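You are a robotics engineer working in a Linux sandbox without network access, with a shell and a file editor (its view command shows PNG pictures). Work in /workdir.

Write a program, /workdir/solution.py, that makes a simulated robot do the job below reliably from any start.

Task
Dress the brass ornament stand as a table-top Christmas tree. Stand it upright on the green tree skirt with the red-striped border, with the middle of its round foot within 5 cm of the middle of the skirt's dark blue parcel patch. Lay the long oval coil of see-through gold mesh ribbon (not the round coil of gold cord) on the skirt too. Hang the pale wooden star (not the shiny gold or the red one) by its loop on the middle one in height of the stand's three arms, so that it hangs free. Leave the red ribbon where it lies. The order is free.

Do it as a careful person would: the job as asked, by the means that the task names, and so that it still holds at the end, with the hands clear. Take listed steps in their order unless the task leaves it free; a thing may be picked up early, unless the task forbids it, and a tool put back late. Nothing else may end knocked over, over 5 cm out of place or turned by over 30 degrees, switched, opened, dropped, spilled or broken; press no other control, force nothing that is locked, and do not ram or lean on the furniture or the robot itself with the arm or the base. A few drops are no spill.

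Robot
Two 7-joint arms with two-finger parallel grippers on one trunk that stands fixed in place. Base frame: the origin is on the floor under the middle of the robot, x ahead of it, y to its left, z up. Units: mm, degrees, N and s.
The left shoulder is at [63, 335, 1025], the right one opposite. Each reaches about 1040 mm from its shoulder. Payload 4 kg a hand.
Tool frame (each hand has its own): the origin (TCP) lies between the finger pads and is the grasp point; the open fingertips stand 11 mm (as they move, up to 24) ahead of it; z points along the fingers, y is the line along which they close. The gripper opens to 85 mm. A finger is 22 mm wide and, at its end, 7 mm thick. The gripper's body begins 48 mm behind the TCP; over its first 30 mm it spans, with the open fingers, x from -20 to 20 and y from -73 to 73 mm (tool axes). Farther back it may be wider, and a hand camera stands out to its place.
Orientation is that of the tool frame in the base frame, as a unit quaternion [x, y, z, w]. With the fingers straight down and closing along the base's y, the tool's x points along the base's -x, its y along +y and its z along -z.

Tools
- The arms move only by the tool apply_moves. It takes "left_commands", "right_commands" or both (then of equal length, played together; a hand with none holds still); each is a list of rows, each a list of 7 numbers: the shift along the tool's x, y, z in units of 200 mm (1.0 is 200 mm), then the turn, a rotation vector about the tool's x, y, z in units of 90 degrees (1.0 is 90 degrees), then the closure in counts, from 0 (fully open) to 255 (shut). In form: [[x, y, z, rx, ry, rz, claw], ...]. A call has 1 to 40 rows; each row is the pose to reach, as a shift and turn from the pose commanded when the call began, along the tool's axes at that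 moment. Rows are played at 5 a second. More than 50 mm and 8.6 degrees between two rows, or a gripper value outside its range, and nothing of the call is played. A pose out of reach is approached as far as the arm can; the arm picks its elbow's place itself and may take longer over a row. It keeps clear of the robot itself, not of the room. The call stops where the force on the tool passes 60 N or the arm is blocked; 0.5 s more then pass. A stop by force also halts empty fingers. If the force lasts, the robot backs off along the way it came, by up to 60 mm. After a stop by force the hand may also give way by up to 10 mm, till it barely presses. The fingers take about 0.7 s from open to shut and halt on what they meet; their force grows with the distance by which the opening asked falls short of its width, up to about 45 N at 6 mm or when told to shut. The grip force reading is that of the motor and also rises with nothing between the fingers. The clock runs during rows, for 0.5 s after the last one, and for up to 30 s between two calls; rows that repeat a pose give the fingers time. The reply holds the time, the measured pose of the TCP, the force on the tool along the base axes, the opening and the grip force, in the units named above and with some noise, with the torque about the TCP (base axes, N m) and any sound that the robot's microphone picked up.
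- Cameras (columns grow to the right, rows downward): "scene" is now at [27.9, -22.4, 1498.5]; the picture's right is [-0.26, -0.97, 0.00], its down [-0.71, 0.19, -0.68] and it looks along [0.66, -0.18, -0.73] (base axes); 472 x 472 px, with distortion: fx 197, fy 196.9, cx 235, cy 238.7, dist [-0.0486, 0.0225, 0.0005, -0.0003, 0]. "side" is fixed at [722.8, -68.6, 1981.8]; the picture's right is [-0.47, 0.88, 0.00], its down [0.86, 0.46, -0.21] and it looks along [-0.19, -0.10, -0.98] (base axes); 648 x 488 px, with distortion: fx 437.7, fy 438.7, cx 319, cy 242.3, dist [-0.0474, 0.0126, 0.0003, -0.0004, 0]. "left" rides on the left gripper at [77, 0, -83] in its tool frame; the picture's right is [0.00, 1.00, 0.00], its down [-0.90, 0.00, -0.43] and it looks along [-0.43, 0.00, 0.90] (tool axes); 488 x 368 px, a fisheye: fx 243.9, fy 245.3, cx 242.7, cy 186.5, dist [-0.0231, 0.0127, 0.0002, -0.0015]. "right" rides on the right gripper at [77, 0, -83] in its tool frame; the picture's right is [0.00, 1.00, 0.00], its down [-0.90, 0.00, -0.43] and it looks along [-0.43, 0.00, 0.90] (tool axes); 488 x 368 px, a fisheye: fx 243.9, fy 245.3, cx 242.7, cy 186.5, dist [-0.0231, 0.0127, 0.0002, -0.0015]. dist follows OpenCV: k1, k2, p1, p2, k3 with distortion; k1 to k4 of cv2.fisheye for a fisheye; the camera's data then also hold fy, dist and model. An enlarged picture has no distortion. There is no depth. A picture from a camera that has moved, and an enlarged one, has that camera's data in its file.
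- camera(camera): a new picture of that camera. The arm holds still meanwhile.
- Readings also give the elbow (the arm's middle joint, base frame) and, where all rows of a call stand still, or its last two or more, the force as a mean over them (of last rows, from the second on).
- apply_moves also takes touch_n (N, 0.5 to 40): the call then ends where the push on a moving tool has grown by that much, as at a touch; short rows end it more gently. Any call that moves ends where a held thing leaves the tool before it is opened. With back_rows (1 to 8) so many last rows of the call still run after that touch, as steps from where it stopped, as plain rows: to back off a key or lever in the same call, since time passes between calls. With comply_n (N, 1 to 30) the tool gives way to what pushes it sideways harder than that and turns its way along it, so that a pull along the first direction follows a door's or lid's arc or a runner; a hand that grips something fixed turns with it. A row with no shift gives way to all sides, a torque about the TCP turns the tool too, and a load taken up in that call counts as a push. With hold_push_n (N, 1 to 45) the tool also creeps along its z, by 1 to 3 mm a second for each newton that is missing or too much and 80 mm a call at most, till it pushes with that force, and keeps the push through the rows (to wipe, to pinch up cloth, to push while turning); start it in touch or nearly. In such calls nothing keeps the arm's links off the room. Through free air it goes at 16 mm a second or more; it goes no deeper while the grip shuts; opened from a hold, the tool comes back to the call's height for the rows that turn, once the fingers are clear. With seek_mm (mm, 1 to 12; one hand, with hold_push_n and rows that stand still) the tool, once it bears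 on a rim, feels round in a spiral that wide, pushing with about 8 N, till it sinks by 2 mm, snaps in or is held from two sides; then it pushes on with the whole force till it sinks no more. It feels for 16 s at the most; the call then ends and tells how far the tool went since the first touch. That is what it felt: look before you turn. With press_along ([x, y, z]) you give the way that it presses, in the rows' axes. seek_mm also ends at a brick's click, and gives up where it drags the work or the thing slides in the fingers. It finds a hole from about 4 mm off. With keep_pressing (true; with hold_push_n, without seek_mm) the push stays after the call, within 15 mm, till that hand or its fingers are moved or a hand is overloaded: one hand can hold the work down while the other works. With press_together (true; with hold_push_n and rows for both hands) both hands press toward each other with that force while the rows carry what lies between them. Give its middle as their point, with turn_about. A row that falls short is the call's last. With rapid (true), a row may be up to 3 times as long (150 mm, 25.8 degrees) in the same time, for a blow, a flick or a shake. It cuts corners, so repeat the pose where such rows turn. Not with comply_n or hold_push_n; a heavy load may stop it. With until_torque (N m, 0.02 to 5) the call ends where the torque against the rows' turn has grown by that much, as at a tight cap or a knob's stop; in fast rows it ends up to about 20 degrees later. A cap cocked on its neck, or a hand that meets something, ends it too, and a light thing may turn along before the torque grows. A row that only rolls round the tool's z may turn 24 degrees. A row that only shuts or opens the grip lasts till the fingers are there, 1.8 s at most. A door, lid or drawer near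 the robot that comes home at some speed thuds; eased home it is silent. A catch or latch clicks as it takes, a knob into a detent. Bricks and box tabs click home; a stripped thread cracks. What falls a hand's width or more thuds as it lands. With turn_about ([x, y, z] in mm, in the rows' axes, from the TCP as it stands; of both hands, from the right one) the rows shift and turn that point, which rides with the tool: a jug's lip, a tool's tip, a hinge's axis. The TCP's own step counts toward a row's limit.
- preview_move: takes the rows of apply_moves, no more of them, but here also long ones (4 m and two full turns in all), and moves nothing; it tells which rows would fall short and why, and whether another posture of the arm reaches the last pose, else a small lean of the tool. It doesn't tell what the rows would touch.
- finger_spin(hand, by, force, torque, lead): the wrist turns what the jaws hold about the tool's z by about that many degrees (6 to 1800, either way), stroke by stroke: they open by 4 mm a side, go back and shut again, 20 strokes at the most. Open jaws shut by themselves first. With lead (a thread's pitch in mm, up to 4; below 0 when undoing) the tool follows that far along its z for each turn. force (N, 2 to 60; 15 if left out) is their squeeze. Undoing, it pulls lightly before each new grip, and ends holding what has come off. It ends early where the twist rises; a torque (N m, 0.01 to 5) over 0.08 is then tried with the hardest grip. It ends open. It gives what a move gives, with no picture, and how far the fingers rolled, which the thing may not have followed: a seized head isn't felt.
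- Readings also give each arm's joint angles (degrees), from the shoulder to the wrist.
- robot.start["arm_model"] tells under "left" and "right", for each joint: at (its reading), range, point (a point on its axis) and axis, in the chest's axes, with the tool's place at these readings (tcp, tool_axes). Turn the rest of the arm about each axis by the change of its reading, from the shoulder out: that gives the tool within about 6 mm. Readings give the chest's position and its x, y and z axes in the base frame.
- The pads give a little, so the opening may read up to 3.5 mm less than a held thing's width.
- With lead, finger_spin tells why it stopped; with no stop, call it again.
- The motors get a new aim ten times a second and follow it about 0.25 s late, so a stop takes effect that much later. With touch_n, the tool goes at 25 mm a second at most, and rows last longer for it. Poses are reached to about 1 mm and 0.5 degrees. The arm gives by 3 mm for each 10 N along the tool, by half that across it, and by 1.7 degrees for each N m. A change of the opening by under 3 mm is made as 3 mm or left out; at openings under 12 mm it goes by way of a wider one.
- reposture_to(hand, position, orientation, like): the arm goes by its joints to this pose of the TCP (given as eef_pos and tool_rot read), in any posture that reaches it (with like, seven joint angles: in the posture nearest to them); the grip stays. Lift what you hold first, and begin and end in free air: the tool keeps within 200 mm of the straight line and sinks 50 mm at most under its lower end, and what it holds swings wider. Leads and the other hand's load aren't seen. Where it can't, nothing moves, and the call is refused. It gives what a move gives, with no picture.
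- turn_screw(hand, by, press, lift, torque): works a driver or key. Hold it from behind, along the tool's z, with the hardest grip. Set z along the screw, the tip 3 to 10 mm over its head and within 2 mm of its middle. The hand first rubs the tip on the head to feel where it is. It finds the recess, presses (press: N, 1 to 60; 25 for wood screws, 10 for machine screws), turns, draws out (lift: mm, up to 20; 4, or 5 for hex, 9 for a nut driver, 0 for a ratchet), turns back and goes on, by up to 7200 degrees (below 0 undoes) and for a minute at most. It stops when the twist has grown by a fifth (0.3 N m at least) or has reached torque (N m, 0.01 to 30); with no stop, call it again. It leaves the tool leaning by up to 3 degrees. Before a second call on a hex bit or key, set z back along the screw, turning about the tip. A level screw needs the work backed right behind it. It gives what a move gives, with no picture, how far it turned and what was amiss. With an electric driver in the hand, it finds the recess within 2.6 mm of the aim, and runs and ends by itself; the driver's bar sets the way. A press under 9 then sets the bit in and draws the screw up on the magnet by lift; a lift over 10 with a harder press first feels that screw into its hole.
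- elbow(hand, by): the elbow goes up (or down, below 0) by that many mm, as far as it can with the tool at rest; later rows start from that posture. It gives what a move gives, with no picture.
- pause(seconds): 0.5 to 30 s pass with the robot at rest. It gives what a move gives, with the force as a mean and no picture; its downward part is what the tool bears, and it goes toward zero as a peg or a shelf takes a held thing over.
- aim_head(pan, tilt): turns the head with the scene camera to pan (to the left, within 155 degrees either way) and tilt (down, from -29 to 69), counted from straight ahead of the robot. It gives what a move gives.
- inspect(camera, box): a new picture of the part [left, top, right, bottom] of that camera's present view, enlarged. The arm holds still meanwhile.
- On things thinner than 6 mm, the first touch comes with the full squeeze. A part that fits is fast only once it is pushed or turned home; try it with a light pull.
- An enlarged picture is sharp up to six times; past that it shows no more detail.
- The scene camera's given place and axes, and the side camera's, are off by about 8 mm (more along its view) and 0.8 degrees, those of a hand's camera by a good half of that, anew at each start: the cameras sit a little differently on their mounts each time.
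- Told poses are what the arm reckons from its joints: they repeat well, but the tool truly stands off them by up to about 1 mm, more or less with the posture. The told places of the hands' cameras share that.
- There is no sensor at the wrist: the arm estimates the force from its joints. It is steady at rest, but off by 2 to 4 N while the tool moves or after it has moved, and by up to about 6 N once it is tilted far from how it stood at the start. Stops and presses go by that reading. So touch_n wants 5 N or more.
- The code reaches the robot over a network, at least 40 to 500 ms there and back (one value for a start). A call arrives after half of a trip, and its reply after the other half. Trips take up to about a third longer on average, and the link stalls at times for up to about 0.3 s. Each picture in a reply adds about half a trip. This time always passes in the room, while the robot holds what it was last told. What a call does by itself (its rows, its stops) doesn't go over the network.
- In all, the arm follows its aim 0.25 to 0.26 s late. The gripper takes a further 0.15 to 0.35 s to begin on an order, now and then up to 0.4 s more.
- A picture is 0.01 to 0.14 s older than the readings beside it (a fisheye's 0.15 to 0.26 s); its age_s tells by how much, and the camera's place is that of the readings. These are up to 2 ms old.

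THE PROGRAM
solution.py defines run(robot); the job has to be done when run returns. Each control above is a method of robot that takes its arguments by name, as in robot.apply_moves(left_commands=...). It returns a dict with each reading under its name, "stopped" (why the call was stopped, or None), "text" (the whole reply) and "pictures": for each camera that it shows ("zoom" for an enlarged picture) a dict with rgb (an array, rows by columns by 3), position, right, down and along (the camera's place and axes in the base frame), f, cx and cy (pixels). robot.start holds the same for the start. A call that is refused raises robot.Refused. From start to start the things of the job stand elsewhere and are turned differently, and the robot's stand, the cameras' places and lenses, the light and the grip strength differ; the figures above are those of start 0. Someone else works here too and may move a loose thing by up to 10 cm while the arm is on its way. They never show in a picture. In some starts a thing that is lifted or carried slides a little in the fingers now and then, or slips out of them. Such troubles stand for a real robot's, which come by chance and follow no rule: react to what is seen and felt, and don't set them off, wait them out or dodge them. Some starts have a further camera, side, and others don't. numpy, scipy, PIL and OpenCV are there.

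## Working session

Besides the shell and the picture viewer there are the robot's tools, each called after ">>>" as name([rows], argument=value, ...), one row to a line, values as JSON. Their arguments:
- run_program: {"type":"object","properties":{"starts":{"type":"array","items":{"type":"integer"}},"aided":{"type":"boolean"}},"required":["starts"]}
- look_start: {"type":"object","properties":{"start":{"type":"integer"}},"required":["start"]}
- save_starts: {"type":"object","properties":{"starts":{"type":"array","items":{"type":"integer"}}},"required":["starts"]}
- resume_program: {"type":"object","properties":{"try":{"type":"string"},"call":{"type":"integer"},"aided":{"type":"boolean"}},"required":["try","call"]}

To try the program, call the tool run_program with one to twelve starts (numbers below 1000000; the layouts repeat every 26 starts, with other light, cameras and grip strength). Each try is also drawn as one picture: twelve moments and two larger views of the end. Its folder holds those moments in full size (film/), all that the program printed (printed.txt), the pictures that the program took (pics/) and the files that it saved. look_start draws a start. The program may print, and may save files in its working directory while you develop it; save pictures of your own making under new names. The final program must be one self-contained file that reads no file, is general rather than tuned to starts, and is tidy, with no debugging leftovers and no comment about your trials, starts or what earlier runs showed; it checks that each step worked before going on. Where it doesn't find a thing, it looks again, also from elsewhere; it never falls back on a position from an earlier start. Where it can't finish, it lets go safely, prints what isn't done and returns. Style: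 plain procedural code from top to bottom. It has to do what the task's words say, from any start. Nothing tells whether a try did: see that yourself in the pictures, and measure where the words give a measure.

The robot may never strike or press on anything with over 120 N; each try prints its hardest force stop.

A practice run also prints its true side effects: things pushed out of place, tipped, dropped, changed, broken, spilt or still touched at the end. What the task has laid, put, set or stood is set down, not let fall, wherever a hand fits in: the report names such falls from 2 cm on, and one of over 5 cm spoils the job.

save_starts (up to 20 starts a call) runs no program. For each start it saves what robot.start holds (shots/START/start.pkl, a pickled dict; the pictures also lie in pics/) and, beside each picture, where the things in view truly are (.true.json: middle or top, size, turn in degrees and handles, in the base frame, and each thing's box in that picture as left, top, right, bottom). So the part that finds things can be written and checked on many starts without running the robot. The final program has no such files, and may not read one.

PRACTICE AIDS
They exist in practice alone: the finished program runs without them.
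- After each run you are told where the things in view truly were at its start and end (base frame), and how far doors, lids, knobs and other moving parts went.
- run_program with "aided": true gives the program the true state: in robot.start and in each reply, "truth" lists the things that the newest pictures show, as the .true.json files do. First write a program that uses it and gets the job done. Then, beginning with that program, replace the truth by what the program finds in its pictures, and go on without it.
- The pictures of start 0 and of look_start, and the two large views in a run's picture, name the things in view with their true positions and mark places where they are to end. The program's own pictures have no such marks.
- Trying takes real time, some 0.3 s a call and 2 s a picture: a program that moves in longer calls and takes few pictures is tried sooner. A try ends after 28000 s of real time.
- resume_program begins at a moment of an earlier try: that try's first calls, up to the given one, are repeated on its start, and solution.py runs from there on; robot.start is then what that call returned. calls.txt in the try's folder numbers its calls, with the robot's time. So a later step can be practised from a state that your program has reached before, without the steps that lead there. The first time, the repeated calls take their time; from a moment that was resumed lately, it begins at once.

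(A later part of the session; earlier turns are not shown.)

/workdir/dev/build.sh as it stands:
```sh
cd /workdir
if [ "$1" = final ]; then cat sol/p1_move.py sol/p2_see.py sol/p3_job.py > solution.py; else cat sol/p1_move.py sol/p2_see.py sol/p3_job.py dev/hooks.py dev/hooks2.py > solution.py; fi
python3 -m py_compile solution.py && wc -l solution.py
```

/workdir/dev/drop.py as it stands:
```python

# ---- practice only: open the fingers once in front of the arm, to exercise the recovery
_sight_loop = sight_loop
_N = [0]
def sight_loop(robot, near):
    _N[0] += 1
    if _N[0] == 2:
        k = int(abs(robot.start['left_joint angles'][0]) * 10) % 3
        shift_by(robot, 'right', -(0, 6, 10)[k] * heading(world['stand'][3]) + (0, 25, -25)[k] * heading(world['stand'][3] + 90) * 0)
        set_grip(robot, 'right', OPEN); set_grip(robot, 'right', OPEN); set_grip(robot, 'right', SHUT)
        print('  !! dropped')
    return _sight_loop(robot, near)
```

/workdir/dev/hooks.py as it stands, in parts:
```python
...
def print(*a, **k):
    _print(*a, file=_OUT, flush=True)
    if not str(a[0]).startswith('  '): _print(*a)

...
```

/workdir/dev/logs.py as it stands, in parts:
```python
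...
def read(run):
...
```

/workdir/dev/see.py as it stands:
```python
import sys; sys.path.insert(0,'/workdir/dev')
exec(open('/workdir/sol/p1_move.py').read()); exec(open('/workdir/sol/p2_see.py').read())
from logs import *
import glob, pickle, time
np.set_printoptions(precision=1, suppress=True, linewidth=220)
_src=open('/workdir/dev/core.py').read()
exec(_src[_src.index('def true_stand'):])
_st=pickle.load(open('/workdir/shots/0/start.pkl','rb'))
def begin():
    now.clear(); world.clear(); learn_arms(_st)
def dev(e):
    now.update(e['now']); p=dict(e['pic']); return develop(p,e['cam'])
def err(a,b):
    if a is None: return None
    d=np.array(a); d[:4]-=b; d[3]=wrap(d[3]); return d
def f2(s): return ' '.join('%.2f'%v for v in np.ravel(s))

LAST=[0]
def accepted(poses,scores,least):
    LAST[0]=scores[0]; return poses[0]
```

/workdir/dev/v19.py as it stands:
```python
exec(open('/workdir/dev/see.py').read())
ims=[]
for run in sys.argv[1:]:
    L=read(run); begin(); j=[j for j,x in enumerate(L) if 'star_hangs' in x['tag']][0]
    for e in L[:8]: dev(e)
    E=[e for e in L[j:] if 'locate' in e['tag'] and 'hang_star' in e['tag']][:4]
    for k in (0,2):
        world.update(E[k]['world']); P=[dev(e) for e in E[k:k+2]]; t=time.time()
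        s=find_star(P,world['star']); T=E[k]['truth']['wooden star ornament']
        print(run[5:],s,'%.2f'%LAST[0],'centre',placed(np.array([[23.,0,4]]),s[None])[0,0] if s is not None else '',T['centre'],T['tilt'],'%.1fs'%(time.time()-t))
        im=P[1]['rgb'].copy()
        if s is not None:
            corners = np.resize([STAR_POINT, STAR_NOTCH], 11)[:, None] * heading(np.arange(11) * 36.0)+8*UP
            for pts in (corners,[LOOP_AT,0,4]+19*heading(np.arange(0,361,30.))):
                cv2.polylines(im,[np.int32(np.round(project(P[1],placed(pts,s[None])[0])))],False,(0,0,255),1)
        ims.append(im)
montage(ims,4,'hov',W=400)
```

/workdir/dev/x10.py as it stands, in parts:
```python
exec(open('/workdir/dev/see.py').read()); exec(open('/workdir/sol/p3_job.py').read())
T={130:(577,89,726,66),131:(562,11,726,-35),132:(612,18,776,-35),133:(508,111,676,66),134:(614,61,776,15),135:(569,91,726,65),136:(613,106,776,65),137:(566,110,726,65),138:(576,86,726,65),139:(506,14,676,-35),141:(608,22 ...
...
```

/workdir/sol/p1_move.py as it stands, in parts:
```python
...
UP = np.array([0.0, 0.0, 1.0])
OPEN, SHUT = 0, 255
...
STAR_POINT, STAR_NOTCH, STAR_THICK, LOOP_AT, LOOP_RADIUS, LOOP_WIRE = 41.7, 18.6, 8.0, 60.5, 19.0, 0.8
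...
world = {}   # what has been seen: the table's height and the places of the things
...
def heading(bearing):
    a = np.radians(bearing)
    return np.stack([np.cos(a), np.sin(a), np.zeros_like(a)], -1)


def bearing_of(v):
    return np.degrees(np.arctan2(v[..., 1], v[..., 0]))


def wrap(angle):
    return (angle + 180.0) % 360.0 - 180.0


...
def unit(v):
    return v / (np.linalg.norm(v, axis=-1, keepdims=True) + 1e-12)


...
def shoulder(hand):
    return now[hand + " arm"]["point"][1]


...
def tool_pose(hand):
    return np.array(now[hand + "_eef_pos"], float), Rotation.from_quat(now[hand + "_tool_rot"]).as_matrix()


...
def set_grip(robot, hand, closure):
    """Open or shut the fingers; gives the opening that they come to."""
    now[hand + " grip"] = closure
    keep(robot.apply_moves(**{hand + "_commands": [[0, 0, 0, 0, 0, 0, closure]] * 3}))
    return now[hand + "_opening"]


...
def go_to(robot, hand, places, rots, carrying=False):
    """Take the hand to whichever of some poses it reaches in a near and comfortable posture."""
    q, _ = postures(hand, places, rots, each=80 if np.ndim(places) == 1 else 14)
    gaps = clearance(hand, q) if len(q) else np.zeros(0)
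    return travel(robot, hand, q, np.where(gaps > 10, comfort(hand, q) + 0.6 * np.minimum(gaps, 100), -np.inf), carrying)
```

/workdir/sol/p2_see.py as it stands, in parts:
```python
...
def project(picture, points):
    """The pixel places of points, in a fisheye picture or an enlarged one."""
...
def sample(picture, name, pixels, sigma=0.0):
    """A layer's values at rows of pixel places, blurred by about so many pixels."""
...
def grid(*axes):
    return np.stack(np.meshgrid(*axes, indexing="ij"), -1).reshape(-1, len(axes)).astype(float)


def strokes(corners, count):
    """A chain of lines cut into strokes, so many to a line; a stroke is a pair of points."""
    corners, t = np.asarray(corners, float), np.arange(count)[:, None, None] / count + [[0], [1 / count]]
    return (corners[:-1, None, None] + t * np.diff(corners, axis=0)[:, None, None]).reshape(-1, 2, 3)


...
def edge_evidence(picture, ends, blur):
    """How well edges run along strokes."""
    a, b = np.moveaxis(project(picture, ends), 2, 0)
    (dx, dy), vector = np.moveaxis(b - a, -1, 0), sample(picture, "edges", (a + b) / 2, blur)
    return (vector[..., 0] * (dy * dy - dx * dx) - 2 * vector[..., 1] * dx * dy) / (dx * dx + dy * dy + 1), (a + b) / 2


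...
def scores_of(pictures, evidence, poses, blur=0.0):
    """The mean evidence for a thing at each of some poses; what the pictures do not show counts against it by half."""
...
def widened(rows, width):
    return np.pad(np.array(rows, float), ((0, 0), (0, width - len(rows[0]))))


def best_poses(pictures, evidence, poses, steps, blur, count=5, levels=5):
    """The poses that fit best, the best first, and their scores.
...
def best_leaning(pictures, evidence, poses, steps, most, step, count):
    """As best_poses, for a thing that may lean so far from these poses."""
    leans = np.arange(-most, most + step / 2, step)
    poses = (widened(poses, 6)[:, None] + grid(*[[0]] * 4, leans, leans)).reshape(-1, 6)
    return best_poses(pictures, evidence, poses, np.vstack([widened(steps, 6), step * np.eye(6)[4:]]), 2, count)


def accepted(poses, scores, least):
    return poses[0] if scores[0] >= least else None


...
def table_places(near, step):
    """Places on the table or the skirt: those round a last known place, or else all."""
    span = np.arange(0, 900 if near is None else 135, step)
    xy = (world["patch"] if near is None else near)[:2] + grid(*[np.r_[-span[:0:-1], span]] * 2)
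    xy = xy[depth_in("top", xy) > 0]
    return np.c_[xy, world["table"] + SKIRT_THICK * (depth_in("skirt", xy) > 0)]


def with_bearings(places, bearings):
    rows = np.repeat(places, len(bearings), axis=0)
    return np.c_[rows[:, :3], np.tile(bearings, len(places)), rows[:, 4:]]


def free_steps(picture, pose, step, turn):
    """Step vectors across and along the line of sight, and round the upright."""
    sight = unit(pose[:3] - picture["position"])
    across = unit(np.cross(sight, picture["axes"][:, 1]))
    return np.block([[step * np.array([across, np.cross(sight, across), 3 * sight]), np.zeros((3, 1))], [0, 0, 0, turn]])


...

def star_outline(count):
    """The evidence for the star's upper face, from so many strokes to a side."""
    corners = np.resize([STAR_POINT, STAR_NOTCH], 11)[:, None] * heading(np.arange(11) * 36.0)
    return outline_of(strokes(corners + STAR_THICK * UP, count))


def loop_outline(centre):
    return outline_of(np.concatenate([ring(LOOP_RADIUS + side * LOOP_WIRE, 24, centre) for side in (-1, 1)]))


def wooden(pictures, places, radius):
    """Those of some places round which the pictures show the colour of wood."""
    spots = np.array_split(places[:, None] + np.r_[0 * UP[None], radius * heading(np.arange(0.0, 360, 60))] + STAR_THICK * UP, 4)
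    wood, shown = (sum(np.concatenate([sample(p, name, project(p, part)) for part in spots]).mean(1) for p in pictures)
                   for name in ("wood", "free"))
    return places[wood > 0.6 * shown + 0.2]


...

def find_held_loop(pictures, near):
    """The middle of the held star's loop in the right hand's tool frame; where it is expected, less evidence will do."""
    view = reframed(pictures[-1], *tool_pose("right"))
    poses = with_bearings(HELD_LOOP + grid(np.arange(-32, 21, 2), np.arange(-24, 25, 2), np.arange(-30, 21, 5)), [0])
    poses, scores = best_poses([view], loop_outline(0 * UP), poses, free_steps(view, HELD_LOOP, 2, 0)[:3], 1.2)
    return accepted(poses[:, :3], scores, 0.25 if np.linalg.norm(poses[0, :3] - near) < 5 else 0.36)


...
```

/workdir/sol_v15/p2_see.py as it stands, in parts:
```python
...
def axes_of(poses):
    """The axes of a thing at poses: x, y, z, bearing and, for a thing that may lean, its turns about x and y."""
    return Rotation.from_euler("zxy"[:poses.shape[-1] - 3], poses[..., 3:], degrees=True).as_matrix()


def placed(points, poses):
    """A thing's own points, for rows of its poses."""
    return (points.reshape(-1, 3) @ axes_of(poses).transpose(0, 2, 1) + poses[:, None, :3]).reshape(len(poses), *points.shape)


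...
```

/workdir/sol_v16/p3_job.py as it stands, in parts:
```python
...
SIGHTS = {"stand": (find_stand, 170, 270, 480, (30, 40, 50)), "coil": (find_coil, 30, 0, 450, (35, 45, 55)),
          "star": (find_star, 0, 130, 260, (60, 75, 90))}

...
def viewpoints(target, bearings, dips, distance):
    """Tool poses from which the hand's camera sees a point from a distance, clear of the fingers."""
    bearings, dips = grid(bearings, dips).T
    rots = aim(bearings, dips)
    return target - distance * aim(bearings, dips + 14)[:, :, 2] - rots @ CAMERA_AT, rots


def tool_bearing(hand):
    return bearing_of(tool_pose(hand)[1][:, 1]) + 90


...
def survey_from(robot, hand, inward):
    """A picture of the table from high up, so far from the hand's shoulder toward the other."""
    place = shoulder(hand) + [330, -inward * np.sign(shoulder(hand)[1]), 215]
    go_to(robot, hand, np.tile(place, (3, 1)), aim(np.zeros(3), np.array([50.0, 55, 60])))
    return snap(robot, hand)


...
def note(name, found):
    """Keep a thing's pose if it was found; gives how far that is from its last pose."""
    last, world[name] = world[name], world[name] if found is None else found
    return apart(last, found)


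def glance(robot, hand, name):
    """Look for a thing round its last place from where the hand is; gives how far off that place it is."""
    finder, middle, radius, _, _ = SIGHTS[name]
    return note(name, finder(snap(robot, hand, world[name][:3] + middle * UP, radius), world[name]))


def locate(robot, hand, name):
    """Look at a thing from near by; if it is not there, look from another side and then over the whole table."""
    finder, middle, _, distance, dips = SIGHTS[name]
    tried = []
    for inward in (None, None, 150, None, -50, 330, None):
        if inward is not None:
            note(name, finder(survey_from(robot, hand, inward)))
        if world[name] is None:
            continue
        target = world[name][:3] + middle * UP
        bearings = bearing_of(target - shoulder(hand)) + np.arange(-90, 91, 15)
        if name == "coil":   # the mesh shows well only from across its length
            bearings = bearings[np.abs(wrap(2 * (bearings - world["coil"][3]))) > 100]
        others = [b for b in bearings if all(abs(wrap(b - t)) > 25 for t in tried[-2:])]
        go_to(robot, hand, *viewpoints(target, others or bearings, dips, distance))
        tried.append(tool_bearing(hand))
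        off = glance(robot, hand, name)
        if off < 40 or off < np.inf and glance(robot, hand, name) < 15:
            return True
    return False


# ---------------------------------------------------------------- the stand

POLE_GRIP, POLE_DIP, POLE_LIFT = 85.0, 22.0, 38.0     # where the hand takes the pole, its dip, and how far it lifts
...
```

View /workdir/view/hov.png

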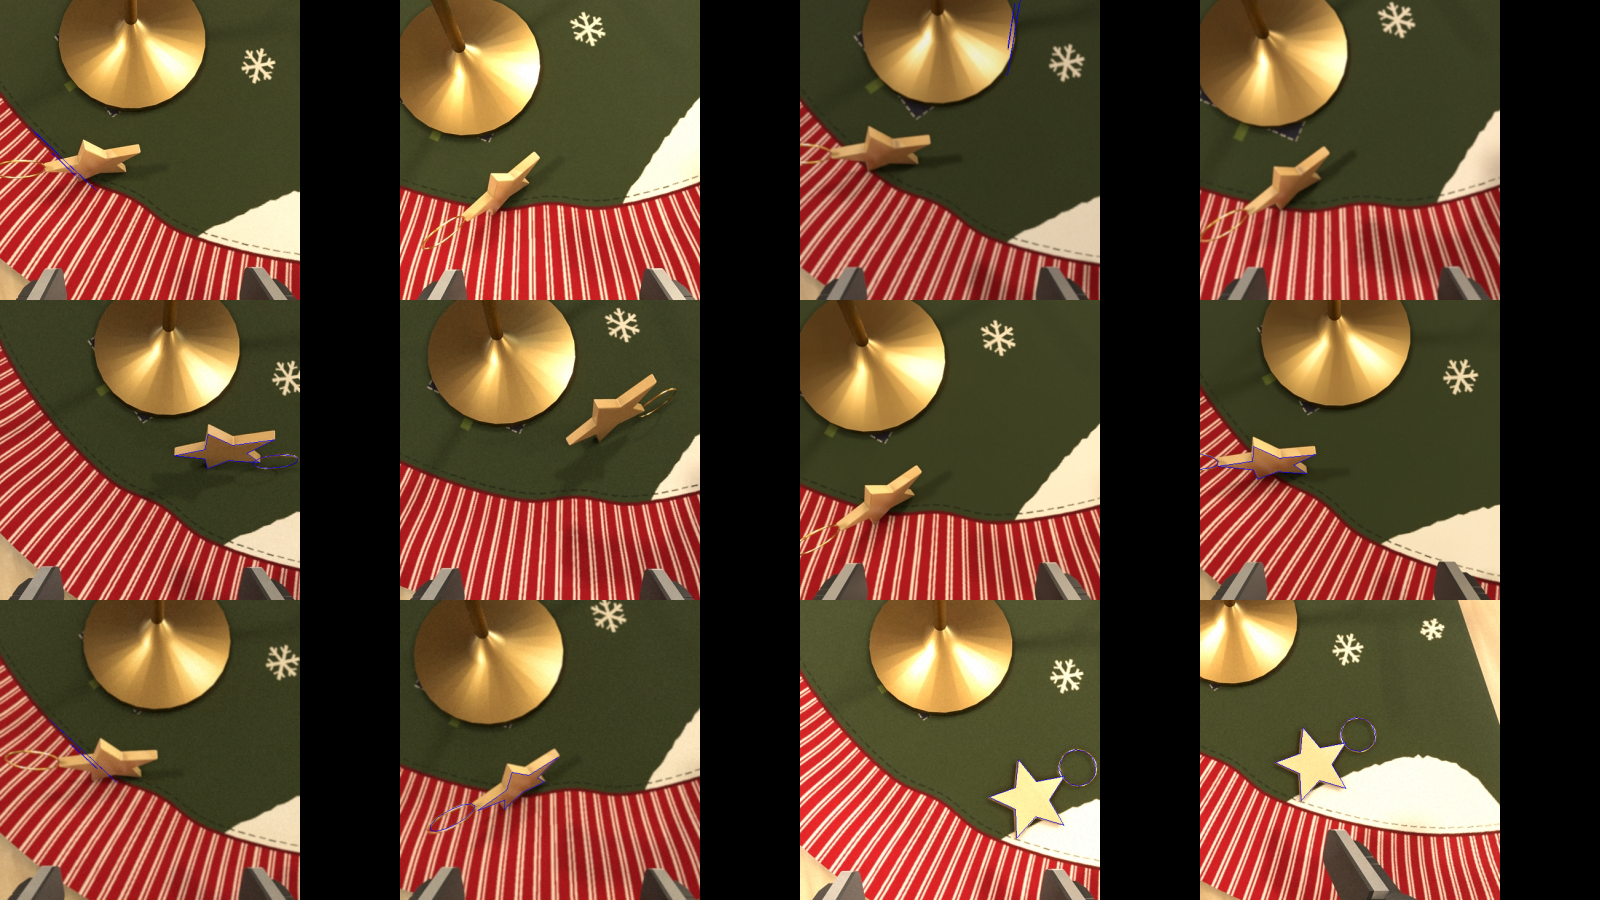

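```bash
cd /workdir && python3 - <<'E'
p='sol/p2_see.py'; s=open(p).read()
a=s.index('def star_outline('); b=s.index('def loop_outline')
s=s[:a]+'''def star_outline(count):
    """The evidence for the star's upper face, from so many strokes to a side; seen edge-on, any line would fit it."""
    face = strokes(np.resize([STAR_POINT, STAR_NOTCH], 11)[:, None] * heading(np.arange(11) * 36.0) + STAR_THICK * UP, count)

    def evidence(picture, poses, blur):
        values, pixels = edge_evidence(picture, placed(face, poses), blur)
        facing = (axes_of(poses)[:, :, 2] * unit(picture["position"] - poses[:, :3])).sum(1, keepdims=True)
        return values * np.clip(3 * facing, 0, 1), pixels
    return evidence


'''+s[b:]
a=s.index('def wooden('); b=s.index('def find_held_loop')
s=s[:a]+'''def wooden(pictures, places):
    """Those of some places round which the pictures show the colour of pale wood."""
    spots = np.array_split(places[:, None] + np.r_[0 * UP[None], 14 * heading(np.arange(0.0, 360, 60))] + STAR_THICK * UP, 4)
    wood, shown = (sum(np.concatenate([sample(p, name, project(p, part)) for part in spots]).mean(1) for p in pictures)
                   for name in ("wood", "free"))
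    return places[wood > 0.6 * shown + 0.2]


def best_upright_stars(pictures, places):
    """The poses that fit best for a star that stands on its edge, with its face toward the camera."""
    facing = bearing_of(pictures[0]["position"] - places.mean(0)) + np.arange(-75, 76, 15)
    leans = np.vstack([tilt * heading(facing + 90)[:, :2] for tilt in (60, 85)])
    poses = (widened(with_bearings(places, np.arange(0, 72, 12)), 6)[:, None] + np.pad(leans, ((0, 0), (4, 0)))).reshape(-1, 6)
    steps = np.vstack([widened(free_steps(pictures[-1], places.mean(0), 4, 12), 6), 14 * np.eye(6)[4:]])
    poses, _ = best_poses(pictures[-1:], star_outline(2), poses, steps, 2.5, count=20, levels=2)
    return best_poses(pictures, star_outline(4), poses, steps / 2, 1.5, count=4)


def find_star(pictures, near=None):
    """The middle of the wooden star's underside, the bearing of its loop, and how it leans."""
    ground = table_places(near, 5)
    places = wooden(pictures, ground) if near is None else np.vstack([ground, ground + 25 * UP, ground + 55 * UP])
    if not len(places):
        return None
    poses, _ = best_poses(pictures, star_outline(2), with_bearings(places, np.arange(0, 72, 12)),
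                          np.diag([5, 5, 0, 12])[[0, 1, 3]], 2.5, count=12, levels=2)
    steps = free_steps(pictures[-1], poses[0], 2.5, 5)
    poses, scores = best_poses(pictures, star_outline(4), poses, steps, 1.5, count=8)
    if near is not None:
        leaning, better = best_leaning(pictures, star_outline(4), poses[:1], steps, 30, 10, 4)
        if np.hypot(*leaning[0, 4:]) > 5 and better[0] > 1.05 * scores[0]:
            poses, scores = leaning, better
    if near is not None and scores[0] < 0.75:
        upright, better = best_upright_stars(pictures, ground + 32 * UP)
        if better[0] > 1.05 * scores[0]:
            poses, scores = upright, better
    poses = widened(poses[:1], 6) + grid([0], [0], [0], np.arange(0, 360, 72), [0], [0])
    loops = scores_of(pictures, loop_outline([LOOP_AT, 0, STAR_THICK / 2]), poses, 0.7)
    return accepted(poses[np.argsort(-loops)], scores, 0.35 if near is None else 0.55)


'''+s[b:]
open(p,'w').write(s)
E
python3 dev/v19.py runs/034_start135 runs/034_start136 runs/034_start137 runs/034_start141 runs/034_start123 runs/034_start133
```

```text
034_start135 [638.9  37.4 802.8 158.2  89.8  -5.9] 0.89 centre [616.8  34.9 809.9] [617.0, 34.0, 812.0] 72 4.0s
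034_start135 [729.6 -50.1 828.1 242.1   6.2   6.6] 0.50 centre [719.3 -70.8 831.1] [617.0, 34.0, 812.0] 72 4.0s
034_start136 [679.2  61.  799.4   9.2  77.8  -8.1] 0.48 centre [701.1  56.  806.1] [659.0, 53.0, 812.0] 72 4.1s
034_start136 [680.2  53.7 809.7 153.   89.4 -11.9] 0.60 centre [658.2  52.6 817.3] [659.0, 53.0, 812.0] 72 4.2s
034_start137 [726.8  36.6 801.1 321.6  74.4 -20.7] 0.60 centre [745.6  25.3 793.2] [743.0, 21.0, 803.0] 113 4.0s
034_start137 [726.4  33.2 804.7 320.4  85.9 -25.3] 0.94 centre [745.5  23.4 795.7] [743.0, 21.0, 803.0] 113 3.9s
034_start141 [679.7 -65.3 806.2 158.2  89.9  -4.6] 0.75 centre [657.8 -68.2 813.7] [659.0, -67.0, 812.0] 72 3.9s
034_start141 [680.  -64.1 803.8 159.   89.8  -4.4] 0.87 centre [658. -67. 811.] [659.0, -67.0, 812.0] 72 4.1s
034_start123 [679.1  34.3 801.1 149.8  87.8 -18.5] 0.76 centre [656.9  34.9 808.3] [656.0, 35.0, 812.0] 72 4.0s
034_start123 [678.8  35.4 794.8 149.6  86.7 -18. ] 0.53 centre [656.6  36.1 802.3] [656.0, 35.0, 812.0] 72 4.0s
034_start133 [701.  -20.2 770.   20.7   0.    0. ] 0.89 centre [722.5 -12.1 774. ] [723.0, -13.0, 774.0] 90 1.1s
034_start133 [701.  -20.2 770.1  20.8   0.    0. ] 1.21 centre [722.5 -12.1 774.1] [723.0, -13.0, 774.0] 90 1.0s
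```

```bash
cd /workdir && python3 - <<'E'
p='sol/p3_job.py'; s=open(p).read()
a=s.index('def locate('); b=s.index('# ---------------------------------------------------------------- the stand')
s=s[:a]+'''def locate(robot, hand, name):
    """Look at a thing from near by; if it is not there, look from lower down and other sides, then over the whole table."""
    finder, middle, _, distance, dips = SIGHTS[name]
    last, tried = world[name], []
    for inward in (None, None, None, 150, None, -50, 330, None):
        if inward is not None:
            note(name, finder(survey_from(robot, hand, inward)))
        if world[name] is None:
            continue
        target = world[name][:3] + middle * UP
        bearings = bearing_of(target - shoulder(hand)) + np.arange(-90, 91, 15)
        if name == "coil":   # the mesh shows well only from across its length
            bearings = bearings[np.abs(wrap(2 * (bearings - world["coil"][3]))) > 100]
        others = [b for b in bearings if all(abs(wrap(b - t)) > 25 for t in tried[-2:])]
        go_to(robot, hand, *viewpoints(target, others or bearings, (30, 40) if tried and inward is None else dips, distance))
        tried.append(tool_bearing(hand))
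        off = glance(robot, hand, name)
        if off < 40 or off < np.inf and glance(robot, hand, name) < 15:
            return True
    world[name] = last
    return False


'''+s[b:]
s=s.replace('"star": (find_star, 0, 130, 260, (60, 75, 90))','"star": (find_star, 0, 140, 280, (60, 75, 90))')
open(p,'w').write(s)
E
cat sol/p1_move.py sol/p2_see.py sol/p3_job.py dev/hooks.py dev/hooks2.py dev/drop.py > solution.py; python3 -m py_compile solution.py
```

```text
(no output)
```

>>> run_program(starts=[135,137,141], aided=true)

```text
start 135: the program ran to its end; ended at 421 s after 227 calls; force stops 0; side effects: none; picture: runs/035_start135/film.png
truly, at the start (base frame, mm): brass ornament stand middle [617.0, -277.0, 952.0], turned 88.0 degrees; tree skirt middle [726.0, 65.0, 766.0], its own corners [[579.0, -86.0, 771.0], [580.0, -86.0, 776.0], [579.0, -86.0, 762.0], [579.0, -86.0, 767.0]], 26% lying open; gold wired mesh ribbon middle [708.0, 381.0, 792.0], its own corners [[570.0, 375.0, 760.0], [570.0, 375.0, 823.0], [731.0, 442.0, 823.0], [731.0, 442.0, 760.0]], 14% lying open; wooden star ornament middle [430.0, -103.0, 764.0], turned 180.0 degrees; middle arm of the stand top [554.0, -287.0, 1022.0], turned -67.0 degrees
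truly, at the end (base frame, mm): brass ornament stand middle [719.0, 147.0, 962.0], turned 143.0 degrees; tree skirt middle [726.0, 66.0, 766.0], its own corners [[580.0, -86.0, 771.0], [581.0, -85.0, 776.0], [580.0, -86.0, 762.0], [580.0, -86.0, 767.0]], 26% lying open; gold wired mesh ribbon middle [572.0, 91.0, 806.0], its own corners [[639.0, -32.0, 771.0], [639.0, -32.0, 834.0], [501.0, 77.0, 841.0], [497.0, 77.0, 778.0]], 16% lying open; wooden star ornament middle [691.0, 93.0, 978.0], turned 169.0 degrees; middle arm of the stand top [690.0, 89.0, 1032.0], turned -12.0 degrees; gold cord garland middle [514.0, 647.0, 765.0]; red ribbon middle [646.0, 481.0, 762.0], its own corners [[875.0, 512.0, 767.0], [875.0, 449.0, 767.0], [413.0, 449.0, 762.0], [413.0, 512.0, 762.0]], 38% lying open
truly, parts that move: right back drawer slides from 0 (shut) to 320 (open) mm: 0 at the start, 0 to 0 on the way, 0 at the end; middle back drawer slides from 0 (shut) to 320 (open) mm: 0 at the start, 0 to 0 on the way, 0 at the end
cpu 61 s

start 137: the program ran to its end; ended at 463 s after 233 calls; force stops 0; side effects: none; picture: runs/035_start137/film.png
truly, at the start (base frame, mm): brass ornament stand middle [660.0, -374.0, 952.0], turned -6.0 degrees; tree skirt middle [726.0, 65.0, 766.0], its own corners [[579.0, -86.0, 771.0], [580.0, -86.0, 776.0], [579.0, -86.0, 762.0], [579.0, -86.0, 767.0]], 26% lying open; gold wired mesh ribbon middle [708.0, 381.0, 792.0], its own corners [[570.0, 375.0, 760.0], [570.0, 375.0, 823.0], [731.0, 442.0, 823.0], [731.0, 442.0, 760.0]], 14% lying open; wooden star ornament middle [430.0, -103.0, 764.0], turned 180.0 degrees; middle arm of the stand top [655.0, -309.0, 1022.0], turned -161.0 degrees
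truly, at the end (base frame, mm): brass ornament stand middle [720.0, 146.0, 962.0], turned 133.0 degrees; tree skirt middle [726.0, 65.0, 766.0], its own corners [[579.0, -86.0, 771.0], [580.0, -86.0, 776.0], [579.0, -86.0, 762.0], [579.0, -86.0, 767.0]], 26% lying open; gold wired mesh ribbon middle [564.0, 111.0, 806.0], its own corners [[624.0, -18.0, 771.0], [625.0, -18.0, 834.0], [485.0, 105.0, 841.0], [486.0, 106.0, 778.0]], 15% lying open; wooden star ornament middle [682.0, 96.0, 978.0], turned -24.0 degrees; middle arm of the stand top [681.0, 94.0, 1032.0], turned -22.0 degrees; gold cord garland middle [514.0, 647.0, 765.0]; red ribbon middle [646.0, 481.0, 762.0], its own corners [[875.0, 512.0, 767.0], [875.0, 449.0, 767.0], [413.0, 449.0, 762.0], [413.0, 512.0, 762.0]], 38% lying open
truly, parts that move: right back drawer slides from 0 (shut) to 320 (open) mm: 0 at the start, 0 to 0 on the way, 0 at the end; middle back drawer slides from 0 (shut) to 320 (open) mm: 0 at the start, 0 to 0 on the way, 0 at the end
cpu 75 s

start 141: the program ran to its end; ended at 521 s after 262 calls; force stops 0; side effects: none; picture: runs/035_start141/film.png
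truly, at the start (base frame, mm): brass ornament stand middle [511.0, -528.0, 952.0], turned -155.0 degrees; tree skirt middle [776.0, -35.0, 766.0], its own corners [[629.0, -186.0, 771.0], [630.0, -186.0, 776.0], [629.0, -186.0, 762.0], [629.0, -186.0, 767.0]], 26% lying open; gold wired mesh ribbon middle [758.0, 281.0, 792.0], its own corners [[620.0, 275.0, 760.0], [620.0, 275.0, 823.0], [781.0, 342.0, 823.0], [781.0, 342.0, 760.0]], 14% lying open; wooden star ornament middle [480.0, -203.0, 764.0], turned 180.0 degrees; middle arm of the stand top [548.0, -581.0, 1022.0], turned 50.0 degrees
truly, at the end (base frame, mm): brass ornament stand middle [771.0, 51.0, 962.0], turned 148.0 degrees; tree skirt middle [776.0, -35.0, 766.0], its own corners [[629.0, -186.0, 771.0], [630.0, -186.0, 776.0], [629.0, -186.0, 762.0], [629.0, -186.0, 767.0]], 26% lying open; gold wired mesh ribbon middle [608.0, 19.0, 806.0], its own corners [[665.0, -110.0, 771.0], [666.0, -110.0, 834.0], [531.0, 13.0, 841.0], [534.0, 15.0, 778.0]], 15% lying open; wooden star ornament middle [748.0, -13.0, 978.0], turned -7.0 degrees; middle arm of the stand top [748.0, -9.0, 1032.0], turned -7.0 degrees; gold cord garland middle [564.0, 547.0, 765.0]; red ribbon middle [696.0, 381.0, 762.0], its own corners [[925.0, 412.0, 767.0], [925.0, 349.0, 767.0], [463.0, 349.0, 762.0], [463.0, 412.0, 762.0]], 38% lying open
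truly, parts that move: right back drawer slides from 0 (shut) to 320 (open) mm: 0 at the start, 0 to 0 on the way, 0 at the end; middle back drawer slides from 0 (shut) to 320 (open) mm: 0 at the start, 0 to 0 on the way, 0 at the end
cpu 80 s
```

```bash
cd /workdir && for s in 135 137 141; do echo == $s; awk '/!! dropped/{f=1} /> lay_ribbon/{f=0} f' runs/035_start$s/trace.txt | grep -v "repost\|hung_star\|star_hangs\|locate\|held_loop\|< \|find_arms" | awk '/apply_/ && !/stopped/ {next} {print}' | awk '/TRUE/{last=$0; next} {if(last) print last; last=""; print}' | cut -c1-130 | head -34; done
```

```text
== 135
  !! dropped
    @ find_star [760.3 -23.5 769.2  18.6   0.    0. ] 1.14 ok err [ -43.6  -13.6   -0.8 -179.4]
    @ find_star [760.5 -23.4 768.2  18.6   0.    0. ] 1.27 ok err [ -43.4  -13.6   -1.8 -179.4]
  > pick_star [] 
    @ find_star [759.  -23.2 772.1  18.6   0.    0. ] 1.18 ok err [ -44.8  -13.4    2.1 -179.4]
    @ find_star [759.6 -23.3 771.7  18.6   0.    0. ] 1.30 ok err [ -44.2  -13.5    1.7 -179.4]
   #138 t222 apply_ r p[764, -25, 784] q[34, 64, 31, 60, 129, -44, -135] F[-1.0, 1.6, 3.7] o85.2/1 stopped in row 20 (right hand):
      ## TRUE 141 wooden star ornament [782.0, -16.0, 775.0] -> [748.0, -41.0, 864.0] 109.0 90
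  > put_star_down (18.0, 65.0) 
      ## TRUE 144 wooden star ornament [429.0, -56.0, 840.0] -> [429.0, -56.0, 766.0] -180.0 90
   #144 t239 apply_ r p[434, -79, 779] q[15, 42, -3, 109, 138, -36, -53] F[-0.4, 0.7, 1.1] o76.0/43 stopped in row 23 (right hand)
    @ find_star [429.  -80.  759.2  90.3   0.    0. ] 1.20 ok err [   0.   -47.    -0.8 -179.7]
  > pick_star [] 
    @ find_star [429.2 -79.2 761.9  90.3   0.    0. ] 1.26 ok err [   0.2  -46.2    1.9 -179.7]
    @ find_star [429.4 -79.6 760.   90.3   0.    0. ] 1.21 ok err [   0.4  -46.6    0.  -179.7]
   #158 t268 apply_ r p[433, -78, 772] q[4, 52, -48, 104, 52, 48, 30] F[-0.6, -0.6, 1.2] o85.2/0 stopped in row 18 (right hand): t
      ## TRUE 161 wooden star ornament [429.0, -56.0, 764.0] -> [430.0, -58.0, 857.0] 180.0 90
  > thread_star True 
      ## TRUE 165 wooden star ornament [692.0, -96.0, 1102.0] -> [674.0, 14.0, 995.0] 168.0 5
  > thread_loop True 
== 137
  !! dropped
    @ find_star [623.3  73.  803.3 127.5  73.8 -50.5] 0.95 ok err [33.1 11.1 47.3 71.5]
    @ find_star [623.   74.1 801.4 127.5  74.1 -50.2] 0.94 ok err [32.8 12.1 45.4 71.5]
  > pick_star [] 
    @ find_star [618.7  68.8 808.2 126.9  71.8 -50.2] 0.89 ok err [28.5  6.9 52.2 70.9]
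    @ find_star [620.3  70.2 806.4 125.8  71.5 -52.2] 1.00 ok err [30.1  8.3 50.4 69.8]
      ## TRUE 153 wooden star ornament [604.0, 81.0, 812.0] -> [539.0, 34.0, 887.0] -34.0 72
  > put_star_down (126.0, 45.0) 
      ## TRUE 157 wooden star ornament [450.0, -97.0, 846.0] -> [450.0, -96.0, 770.0] -120.0 88
   #157 t287 apply_ r p[426, -80, 778] q[2, 49, -3, 118, 106, -44, -20] F[0.7, 0.5, 0.0] o75.9/40 stopped in row 22 (right hand): 
      ## TRUE 158 wooden star ornament [450.0, -96.0, 770.0] -> [450.0, -97.0, 764.0] -120.0 90
    @ find_star [430.3 -84.4 757.2 329.8   0.    0. ] 1.05 ok err [ 0.2  1.1 -2.8 -0.2]
  > pick_star [] 
    @ find_star [429.9 -84.  756.3 330.2   0.    0. ] 1.21 ok err [-0.2  1.5 -3.7  0.2]
    @ find_star [429.8 -83.7 757.5 330.    0.    0. ] 1.10 ok err [-0.3  1.8 -2.5  0. ]
   #174 t323 apply_ r p[429, -88, 771] q[31, 40, -3, 107, 4, 32, -48] F[0.0, -0.8, 0.4] o85.2/0 stopped in row 17 (right hand): th
      ## TRUE 177 wooden star ornament [450.0, -96.0, 764.0] -> [451.0, -97.0, 857.0] -120.0 90
  > thread_star True 
      ## TRUE 180 wooden star ornament [631.0, -111.0, 1073.0] -> [652.0, 20.0, 996.0] -22.0 5
  > thread_loop True 
== 141
  !! dropped
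    @ find_star [ 795.5 -159.   778.8  241.1   12.5   17.5] 0.50 REJECTED err [138.9 -77.4  22.8 162.1]
    @ find_star [682.6 -59.9 804.2 150.8  88.6 -18.9] 0.88 ok err [25.9 21.7 48.2 71.8]
    @ find_star [681.9 -62.  807.2 150.8  89.2 -19.7] 0.84 ok err [25.3 19.6 51.2 71.8]
  > pick_star [] 
    @ find_star [680.9 -67.2 809.8 150.4  86.6 -18.7] 0.95 ok err [24.3 14.4 53.8 71.4]
    @ find_star [683.  -64.1 807.1 148.5  85.8 -22. ] 0.97 ok err [26.4 17.5 51.1 69.5]
      ## TRUE 172 wooden star ornament [663.0, -59.0, 812.0] -> [619.0, -125.0, 886.0] -14.0 74
  > put_star_down (126.0, 45.0) 
      ## TRUE 178 wooden star ornament [500.0, -195.0, 847.0] -> [499.0, -195.0, 770.0] -119.0 89
   #178 t327 apply_ r p[475, -180, 778] q[-11, 51, -2, 107, -56, 52, 152] F[2.4, -2.1, 0.8] o75.6/36 stopped in row 23 (right hand
      ## TRUE 179 wooden star ornament [499.0, -195.0, 770.0] -> [500.0, -196.0, 764.0] -119.0 90
    @ find_star [ 478.7 -185.3  758.8  330.9    0.     0. ] 1.19 ok err [-1.2 -0.5 -1.2 -0.1]
  > pick_star [] 
    @ find_star [ 478.4 -183.8  757.6  330.9    0.     0. ] 1.19 ok err [-1.5  1.1 -2.4 -0.1]
    @ find_star [ 478.6 -183.8  758.4  330.9    0.     0. ] 1.13 ok err [-1.3  1.  -1.6 -0.1]
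   #193 t359 apply_ r p[479, -187, 771] q[19, 41, 1, 106, -1, 33, -28] F[1.2, -1.6, 2.9] o85.2/0 stopped in row 16 (right hand): t
      ## TRUE 196 wooden star ornament [500.0, -195.0, 764.0] -> [498.0, -196.0, 857.0] -119.0 90
  > thread_star True 
      ## TRUE 201 wooden star ornament [749.0, -185.0, 931.0] -> [739.0, -92.0, 994.0] -6.0 5
  > thread_loop True 
```

```bash
cd /workdir && cp sol/*.py sol_v16/ && cat > dev/moved.py <<'E'

# ---- practice only: falsify a belief once, as if the thing had been moved
_locate2 = locate
_DONE = set()
def locate(robot, hand, name):
    r = _locate2(robot, hand, name)
    if r and name not in _DONE:
        _DONE.add(name)
        rng = np.random.default_rng(int(abs(robot.start['left_joint angles'][0]) * 10) + len(name) + ord(name[0]))
        d = rng.uniform(50, 100) * heading(rng.uniform(0, 360)); world[name] = world[name].copy(); world[name][:3] += d; world[name][3] += rng.uniform(-15, 15)
        print('  !! belief', name, d)
    return r
E
cat sol/p1_move.py sol/p2_see.py sol/p3_job.py dev/hooks.py dev/hooks2.py dev/moved.py > solution.py; python3 -m py_compile solution.py
```

```text
(no output)
```

>>> run_program(starts=[116,118,120,124,126], aided=true)

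```text
start 116: the program ran to its end; ended at 487 s after 221 calls; force stops 0; side effects: none; picture: runs/036_start116/film.png
truly, at the start (base frame, mm): brass ornament stand middle [569.0, -385.0, 952.0], turned 129.0 degrees; tree skirt middle [726.0, 65.0, 766.0], its own corners [[579.0, -86.0, 771.0], [580.0, -86.0, 776.0], [579.0, -86.0, 762.0], [579.0, -86.0, 767.0]], 26% lying open; gold wired mesh ribbon middle [708.0, 381.0, 792.0], its own corners [[570.0, 375.0, 760.0], [570.0, 375.0, 823.0], [731.0, 442.0, 823.0], [731.0, 442.0, 760.0]], 14% lying open; wooden star ornament middle [430.0, -103.0, 764.0], turned 180.0 degrees; middle arm of the stand top [527.0, -434.0, 1022.0], turned -26.0 degrees
truly, at the end (base frame, mm): brass ornament stand middle [718.0, 145.0, 962.0], turned 136.0 degrees; tree skirt middle [726.0, 65.0, 766.0], its own corners [[579.0, -86.0, 771.0], [580.0, -86.0, 776.0], [579.0, -86.0, 762.0], [579.0, -86.0, 767.0]], 26% lying open; gold wired mesh ribbon middle [559.0, 108.0, 806.0], its own corners [[616.0, -22.0, 772.0], [620.0, -21.0, 835.0], [479.0, 101.0, 841.0], [479.0, 102.0, 778.0]], 16% lying open; wooden star ornament middle [682.0, 91.0, 978.0], turned -19.0 degrees; middle arm of the stand top [682.0, 91.0, 1032.0], turned -19.0 degrees; gold cord garland middle [514.0, 647.0, 765.0]; red ribbon middle [646.0, 481.0, 762.0], its own corners [[875.0, 512.0, 767.0], [875.0, 449.0, 767.0], [413.0, 449.0, 762.0], [413.0, 512.0, 762.0]], 38% lying open; pine cone ornament middle [425.0, 830.0, 810.0], turned -90.0 degrees; pine cone ornament middle [500.0, 830.0, 810.0], turned -90.0 degrees; banded green bauble middle [718.0, 575.0, 798.0], turned -135.0 degrees; silver bell ornament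 middle [575.0, 830.0, 806.0], turned -90.0 degrees; matte green bauble middle [718.0, 646.0, 798.0], turned -135.0 degrees
truly, parts that move: right back drawer slides from 0 (shut) to 320 (open) mm: 0 at the start, 0 to 0 on the way, 0 at the end; middle back drawer slides from 0 (shut) to 320 (open) mm: 0 at the start, 0 to 0 on the way, 0 at the end
cpu 66 s

start 118: the program ran to its end; ended at 429 s after 224 calls; force stops 0; side effects: none; picture: runs/036_start118/film.png
truly, at the start (base frame, mm): brass ornament stand middle [557.0, -444.0, 952.0], turned 68.0 degrees; tree skirt middle [676.0, 66.0, 766.0], its own corners [[529.0, -86.0, 771.0], [530.0, -85.0, 776.0], [529.0, -86.0, 762.0], [529.0, -86.0, 767.0]], 26% lying open; gold wired mesh ribbon middle [658.0, 382.0, 792.0], its own corners [[519.0, 375.0, 760.0], [519.0, 375.0, 823.0], [681.0, 442.0, 823.0], [681.0, 442.0, 760.0]], 14% lying open; wooden star ornament middle [380.0, -103.0, 764.0], turned -180.0 degrees; middle arm of the stand top [493.0, -432.0, 1022.0], turned -87.0 degrees
truly, at the end (base frame, mm): brass ornament stand middle [666.0, 146.0, 962.0], turned 147.0 degrees; tree skirt middle [676.0, 66.0, 766.0], its own corners [[529.0, -86.0, 771.0], [530.0, -85.0, 776.0], [529.0, -86.0, 762.0], [529.0, -86.0, 767.0]], 26% lying open; gold wired mesh ribbon middle [521.0, 87.0, 806.0], its own corners [[592.0, -36.0, 771.0], [593.0, -36.0, 834.0], [449.0, 73.0, 841.0], [444.0, 72.0, 778.0]], 16% lying open; wooden star ornament middle [641.0, 89.0, 978.0], turned -9.0 degrees; middle arm of the stand top [641.0, 87.0, 1032.0], turned -8.0 degrees; gold cord garland middle [464.0, 648.0, 765.0]; red ribbon middle [596.0, 481.0, 762.0], its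 own corners [[825.0, 512.0, 767.0], [825.0, 449.0, 767.0], [363.0, 450.0, 762.0], [363.0, 512.0, 762.0]], 38% lying open; pine cone ornament middle [375.0, 830.0, 810.0], turned -90.0 degrees; pine cone ornament middle [450.0, 830.0, 810.0], turned -90.0 degrees; banded green bauble middle [668.0, 575.0, 798.0], turned -135.0 degrees; silver bell ornament middle [525.0, 830.0, 806.0], turned -90.0 degrees; matte green bauble middle [668.0, 646.0, 798.0], turned -135.0 degrees
truly, parts that move: right back drawer slides from 0 (shut) to 320 (open) mm: 0 at the start, 0 to 0 on the way, 0 at the end; middle back drawer slides from 0 (shut) to 320 (open) mm: 0 at the start, 0 to 0 on the way, 0 at the end
cpu 61 s

start 120: the program ran to its end; ended at 497 s after 253 calls; force stops 0; side effects: none; picture: runs/036_start120/film.png
truly, at the start (base frame, mm): brass ornament stand middle [640.0, -380.0, 952.0], turned -106.0 degrees; tree skirt middle [676.0, 16.0, 766.0], its own corners [[529.0, -136.0, 771.0], [530.0, -135.0, 776.0], [529.0, -136.0, 762.0], [529.0, -136.0, 767.0]], 26% lying open; gold wired mesh ribbon middle [658.0, 332.0, 792.0], its own corners [[519.0, 325.0, 760.0], [519.0, 325.0, 823.0], [681.0, 392.0, 823.0], [681.0, 392.0, 760.0]], 14% lying open; wooden star ornament middle [380.0, -153.0, 764.0], turned -180.0 degrees; middle arm of the stand top [704.0, -385.0, 1022.0], turned 100.0 degrees
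truly, at the end (base frame, mm): brass ornament stand middle [676.0, 102.0, 962.0], turned 145.0 degrees; tree skirt middle [676.0, 16.0, 766.0], its own corners [[529.0, -136.0, 771.0], [530.0, -135.0, 776.0], [529.0, -136.0, 762.0], [529.0, -136.0, 767.0]], 26% lying open; gold wired mesh ribbon middle [528.0, 45.0, 805.0], its own corners [[598.0, -79.0, 771.0], [598.0, -79.0, 834.0], [454.0, 32.0, 841.0], [453.0, 32.0, 778.0]], 16% lying open; wooden star ornament middle [650.0, 44.0, 978.0], turned -9.0 degrees; middle arm of the stand top [650.0, 43.0, 1032.0], turned -10.0 degrees; gold cord garland middle [464.0, 598.0, 765.0]; red ribbon middle [596.0, 431.0, 762.0], its own corners [[825.0, 463.0, 767.0], [825.0, 400.0, 767.0], [363.0, 400.0, 762.0], [363.0, 462.0, 762.0]], 38% lying open; pine cone ornament middle [375.0, 780.0, 810.0], turned -90.0 degrees; pine cone ornament middle [450.0, 780.0, 810.0], turned -90.0 degrees; banded green bauble middle [668.0, 525.0, 798.0], turned -135.0 degrees; matte green bauble middle [668.0, 596.0, 798.0], turned -135.0 degrees; silver bell ornament middle [525.0, 780.0, 806.0], turned -90.0 degrees; shiny green bauble middle [668.0, 666.0, 798.0], turned -135.0 degrees
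truly, parts that move: right back drawer slides from 0 (shut) to 320 (open) mm: 0 at the start, 0 to 0 on the way, 0 at the end; middle back drawer slides from 0 (shut) to 320 (open) mm: 0 at the start, 0 to 0 on the way, 0 at the end
cpu 67 s

start 124: the program ran to its end; ended at 434 s after 217 calls; force stops 0; side effects: none; picture: runs/036_start124/film.png
truly, at the start (base frame, mm): brass ornament stand middle [798.0, -410.0, 952.0], turned 59.0 degrees; tree skirt middle [776.0, 65.0, 766.0], its own corners [[629.0, -86.0, 771.0], [630.0, -86.0, 776.0], [629.0, -86.0, 762.0], [629.0, -86.0, 767.0]], 26% lying open; gold wired mesh ribbon middle [758.0, 381.0, 792.0], its own corners [[620.0, 375.0, 760.0], [620.0, 375.0, 823.0], [781.0, 442.0, 823.0], [781.0, 442.0, 760.0]], 14% lying open; wooden star ornament middle [480.0, -103.0, 764.0], turned 180.0 degrees; middle arm of the stand top [737.0, -388.0, 1022.0], turned -96.0 degrees
truly, at the end (base frame, mm): brass ornament stand middle [773.0, 148.0, 962.0], turned 141.0 degrees; tree skirt middle [776.0, 65.0, 766.0], its own corners [[629.0, -86.0, 771.0], [630.0, -86.0, 776.0], [629.0, -86.0, 762.0], [629.0, -86.0, 767.0]], 26% lying open; gold wired mesh ribbon middle [619.0, 105.0, 806.0], its own corners [[678.0, -24.0, 771.0], [679.0, -24.0, 834.0], [544.0, 101.0, 841.0], [547.0, 103.0, 778.0]], 16% lying open; wooden star ornament middle [743.0, 92.0, 978.0], turned -14.0 degrees; middle arm of the stand top [743.0, 90.0, 1032.0], turned -14.0 degrees; gold cord garland middle [564.0, 647.0, 765.0]; red ribbon middle [696.0, 481.0, 762.0], its own corners [[925.0, 512.0, 767.0], [925.0, 449.0, 767.0], [463.0, 449.0, 762.0], [463.0, 512.0, 762.0]], 38% lying open
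truly, parts that move: right back drawer slides from 0 (shut) to 320 (open) mm: 0 at the start, 0 to 0 on the way, 0 at the end; middle back drawer slides from 0 (shut) to 320 (open) mm: 0 at the start, 0 to 0 on the way, 0 at the end
cpu 64 s

start 126: the program ran to its end; ended at 446 s after 219 calls; force stops 0; side effects: none; picture: runs/036_start126/film.png
truly, at the start (base frame, mm): brass ornament stand middle [472.0, -336.0, 952.0], turned 3.0 degrees; tree skirt middle [726.0, 16.0, 766.0], its own corners [[579.0, -136.0, 771.0], [580.0, -135.0, 776.0], [579.0, -136.0, 762.0], [579.0, -136.0, 767.0]], 26% lying open; gold wired mesh ribbon middle [708.0, 332.0, 792.0], its own corners [[569.0, 325.0, 760.0], [569.0, 325.0, 823.0], [731.0, 392.0, 823.0], [731.0, 392.0, 760.0]], 14% lying open; wooden star ornament middle [430.0, -153.0, 764.0], turned -180.0 degrees; middle arm of the stand top [456.0, -273.0, 1022.0], turned -152.0 degrees
truly, at the end (base frame, mm): brass ornament stand middle [717.0, 95.0, 962.0], turned 133.0 degrees; tree skirt middle [726.0, 16.0, 766.0], its own corners [[580.0, -136.0, 771.0], [581.0, -135.0, 776.0], [580.0, -136.0, 762.0], [580.0, -136.0, 767.0]], 26% lying open; gold wired mesh ribbon middle [557.0, 73.0, 806.0], its own corners [[619.0, -55.0, 771.0], [619.0, -55.0, 834.0], [476.0, 68.0, 841.0], [477.0, 69.0, 778.0]], 15% lying open; wooden star ornament middle [678.0, 41.0, 978.0], turned -20.0 degrees; middle arm of the stand top [678.0, 43.0, 1032.0], turned -22.0 degrees; gold cord garland middle [514.0, 598.0, 765.0]; red ribbon middle [646.0, 431.0, 762.0], its own corners [[875.0, 462.0, 767.0], [875.0, 399.0, 767.0], [413.0, 400.0, 762.0], [413.0, 462.0, 762.0]], 38% lying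 open
truly, parts that move: right back drawer slides from 0 (shut) to 320 (open) mm: 0 at the start, 0 to 0 on the way, 0 at the end; middle back drawer slides from 0 (shut) to 320 (open) mm: 0 at the start, 0 to 0 on the way, 0 at the end
cpu 78 s
```

```bash
cd /workdir && cat > dev/drop2.py <<'E'

# ---- practice only: open the fingers once in each carry, to exercise the recovery
_DONE = set(); _RNG = []
def _drop(robot, hand, name):
    _DONE.add(name)
    set_grip(robot, hand, OPEN); set_grip(robot, hand, OPEN)
    if name != 'stand': set_grip(robot, hand, SHUT)
    print('  !! dropped', name, tool_pose(hand)[0])
def _u(robot):
    if not _RNG: _RNG.append(np.random.default_rng(int(abs(robot.start['left_joint angles'][0]) * 10)))
    return _RNG[0].uniform()
_glide = glide
def glide(robot, hand, poses, speed=150.0, touch=None):
    if hand == 'left' and len(poses) == 4 and 'coil' not in _DONE:
        k = int(_u(robot) * 4)
        if k: _glide(robot, hand, poses[:k], speed)
        _drop(robot, hand, 'coil'); return False
    return _glide(robot, hand, poses, speed, touch)
_keep = keep; _ROBOT = []
def keep(reply):
    _keep(reply)
    st = [f.name for f in _tb.extract_stack()]
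    if st[-2] == 'travel' and 'thread_star' in st and 'star' not in _DONE and (_u(_ROBOT[0]) < 0.5):
        _drop(_ROBOT[0], 'right', 'star')
    return reply
_survey2 = survey
def survey(robot):
    _ROBOT.append(robot); return _survey2(robot)
E
cat sol/p1_move.py sol/p2_see.py sol/p3_job.py dev/hooks.py dev/hooks2.py dev/drop2.py > solution.py; python3 -m py_compile solution.py
```

```text
(no output)
```

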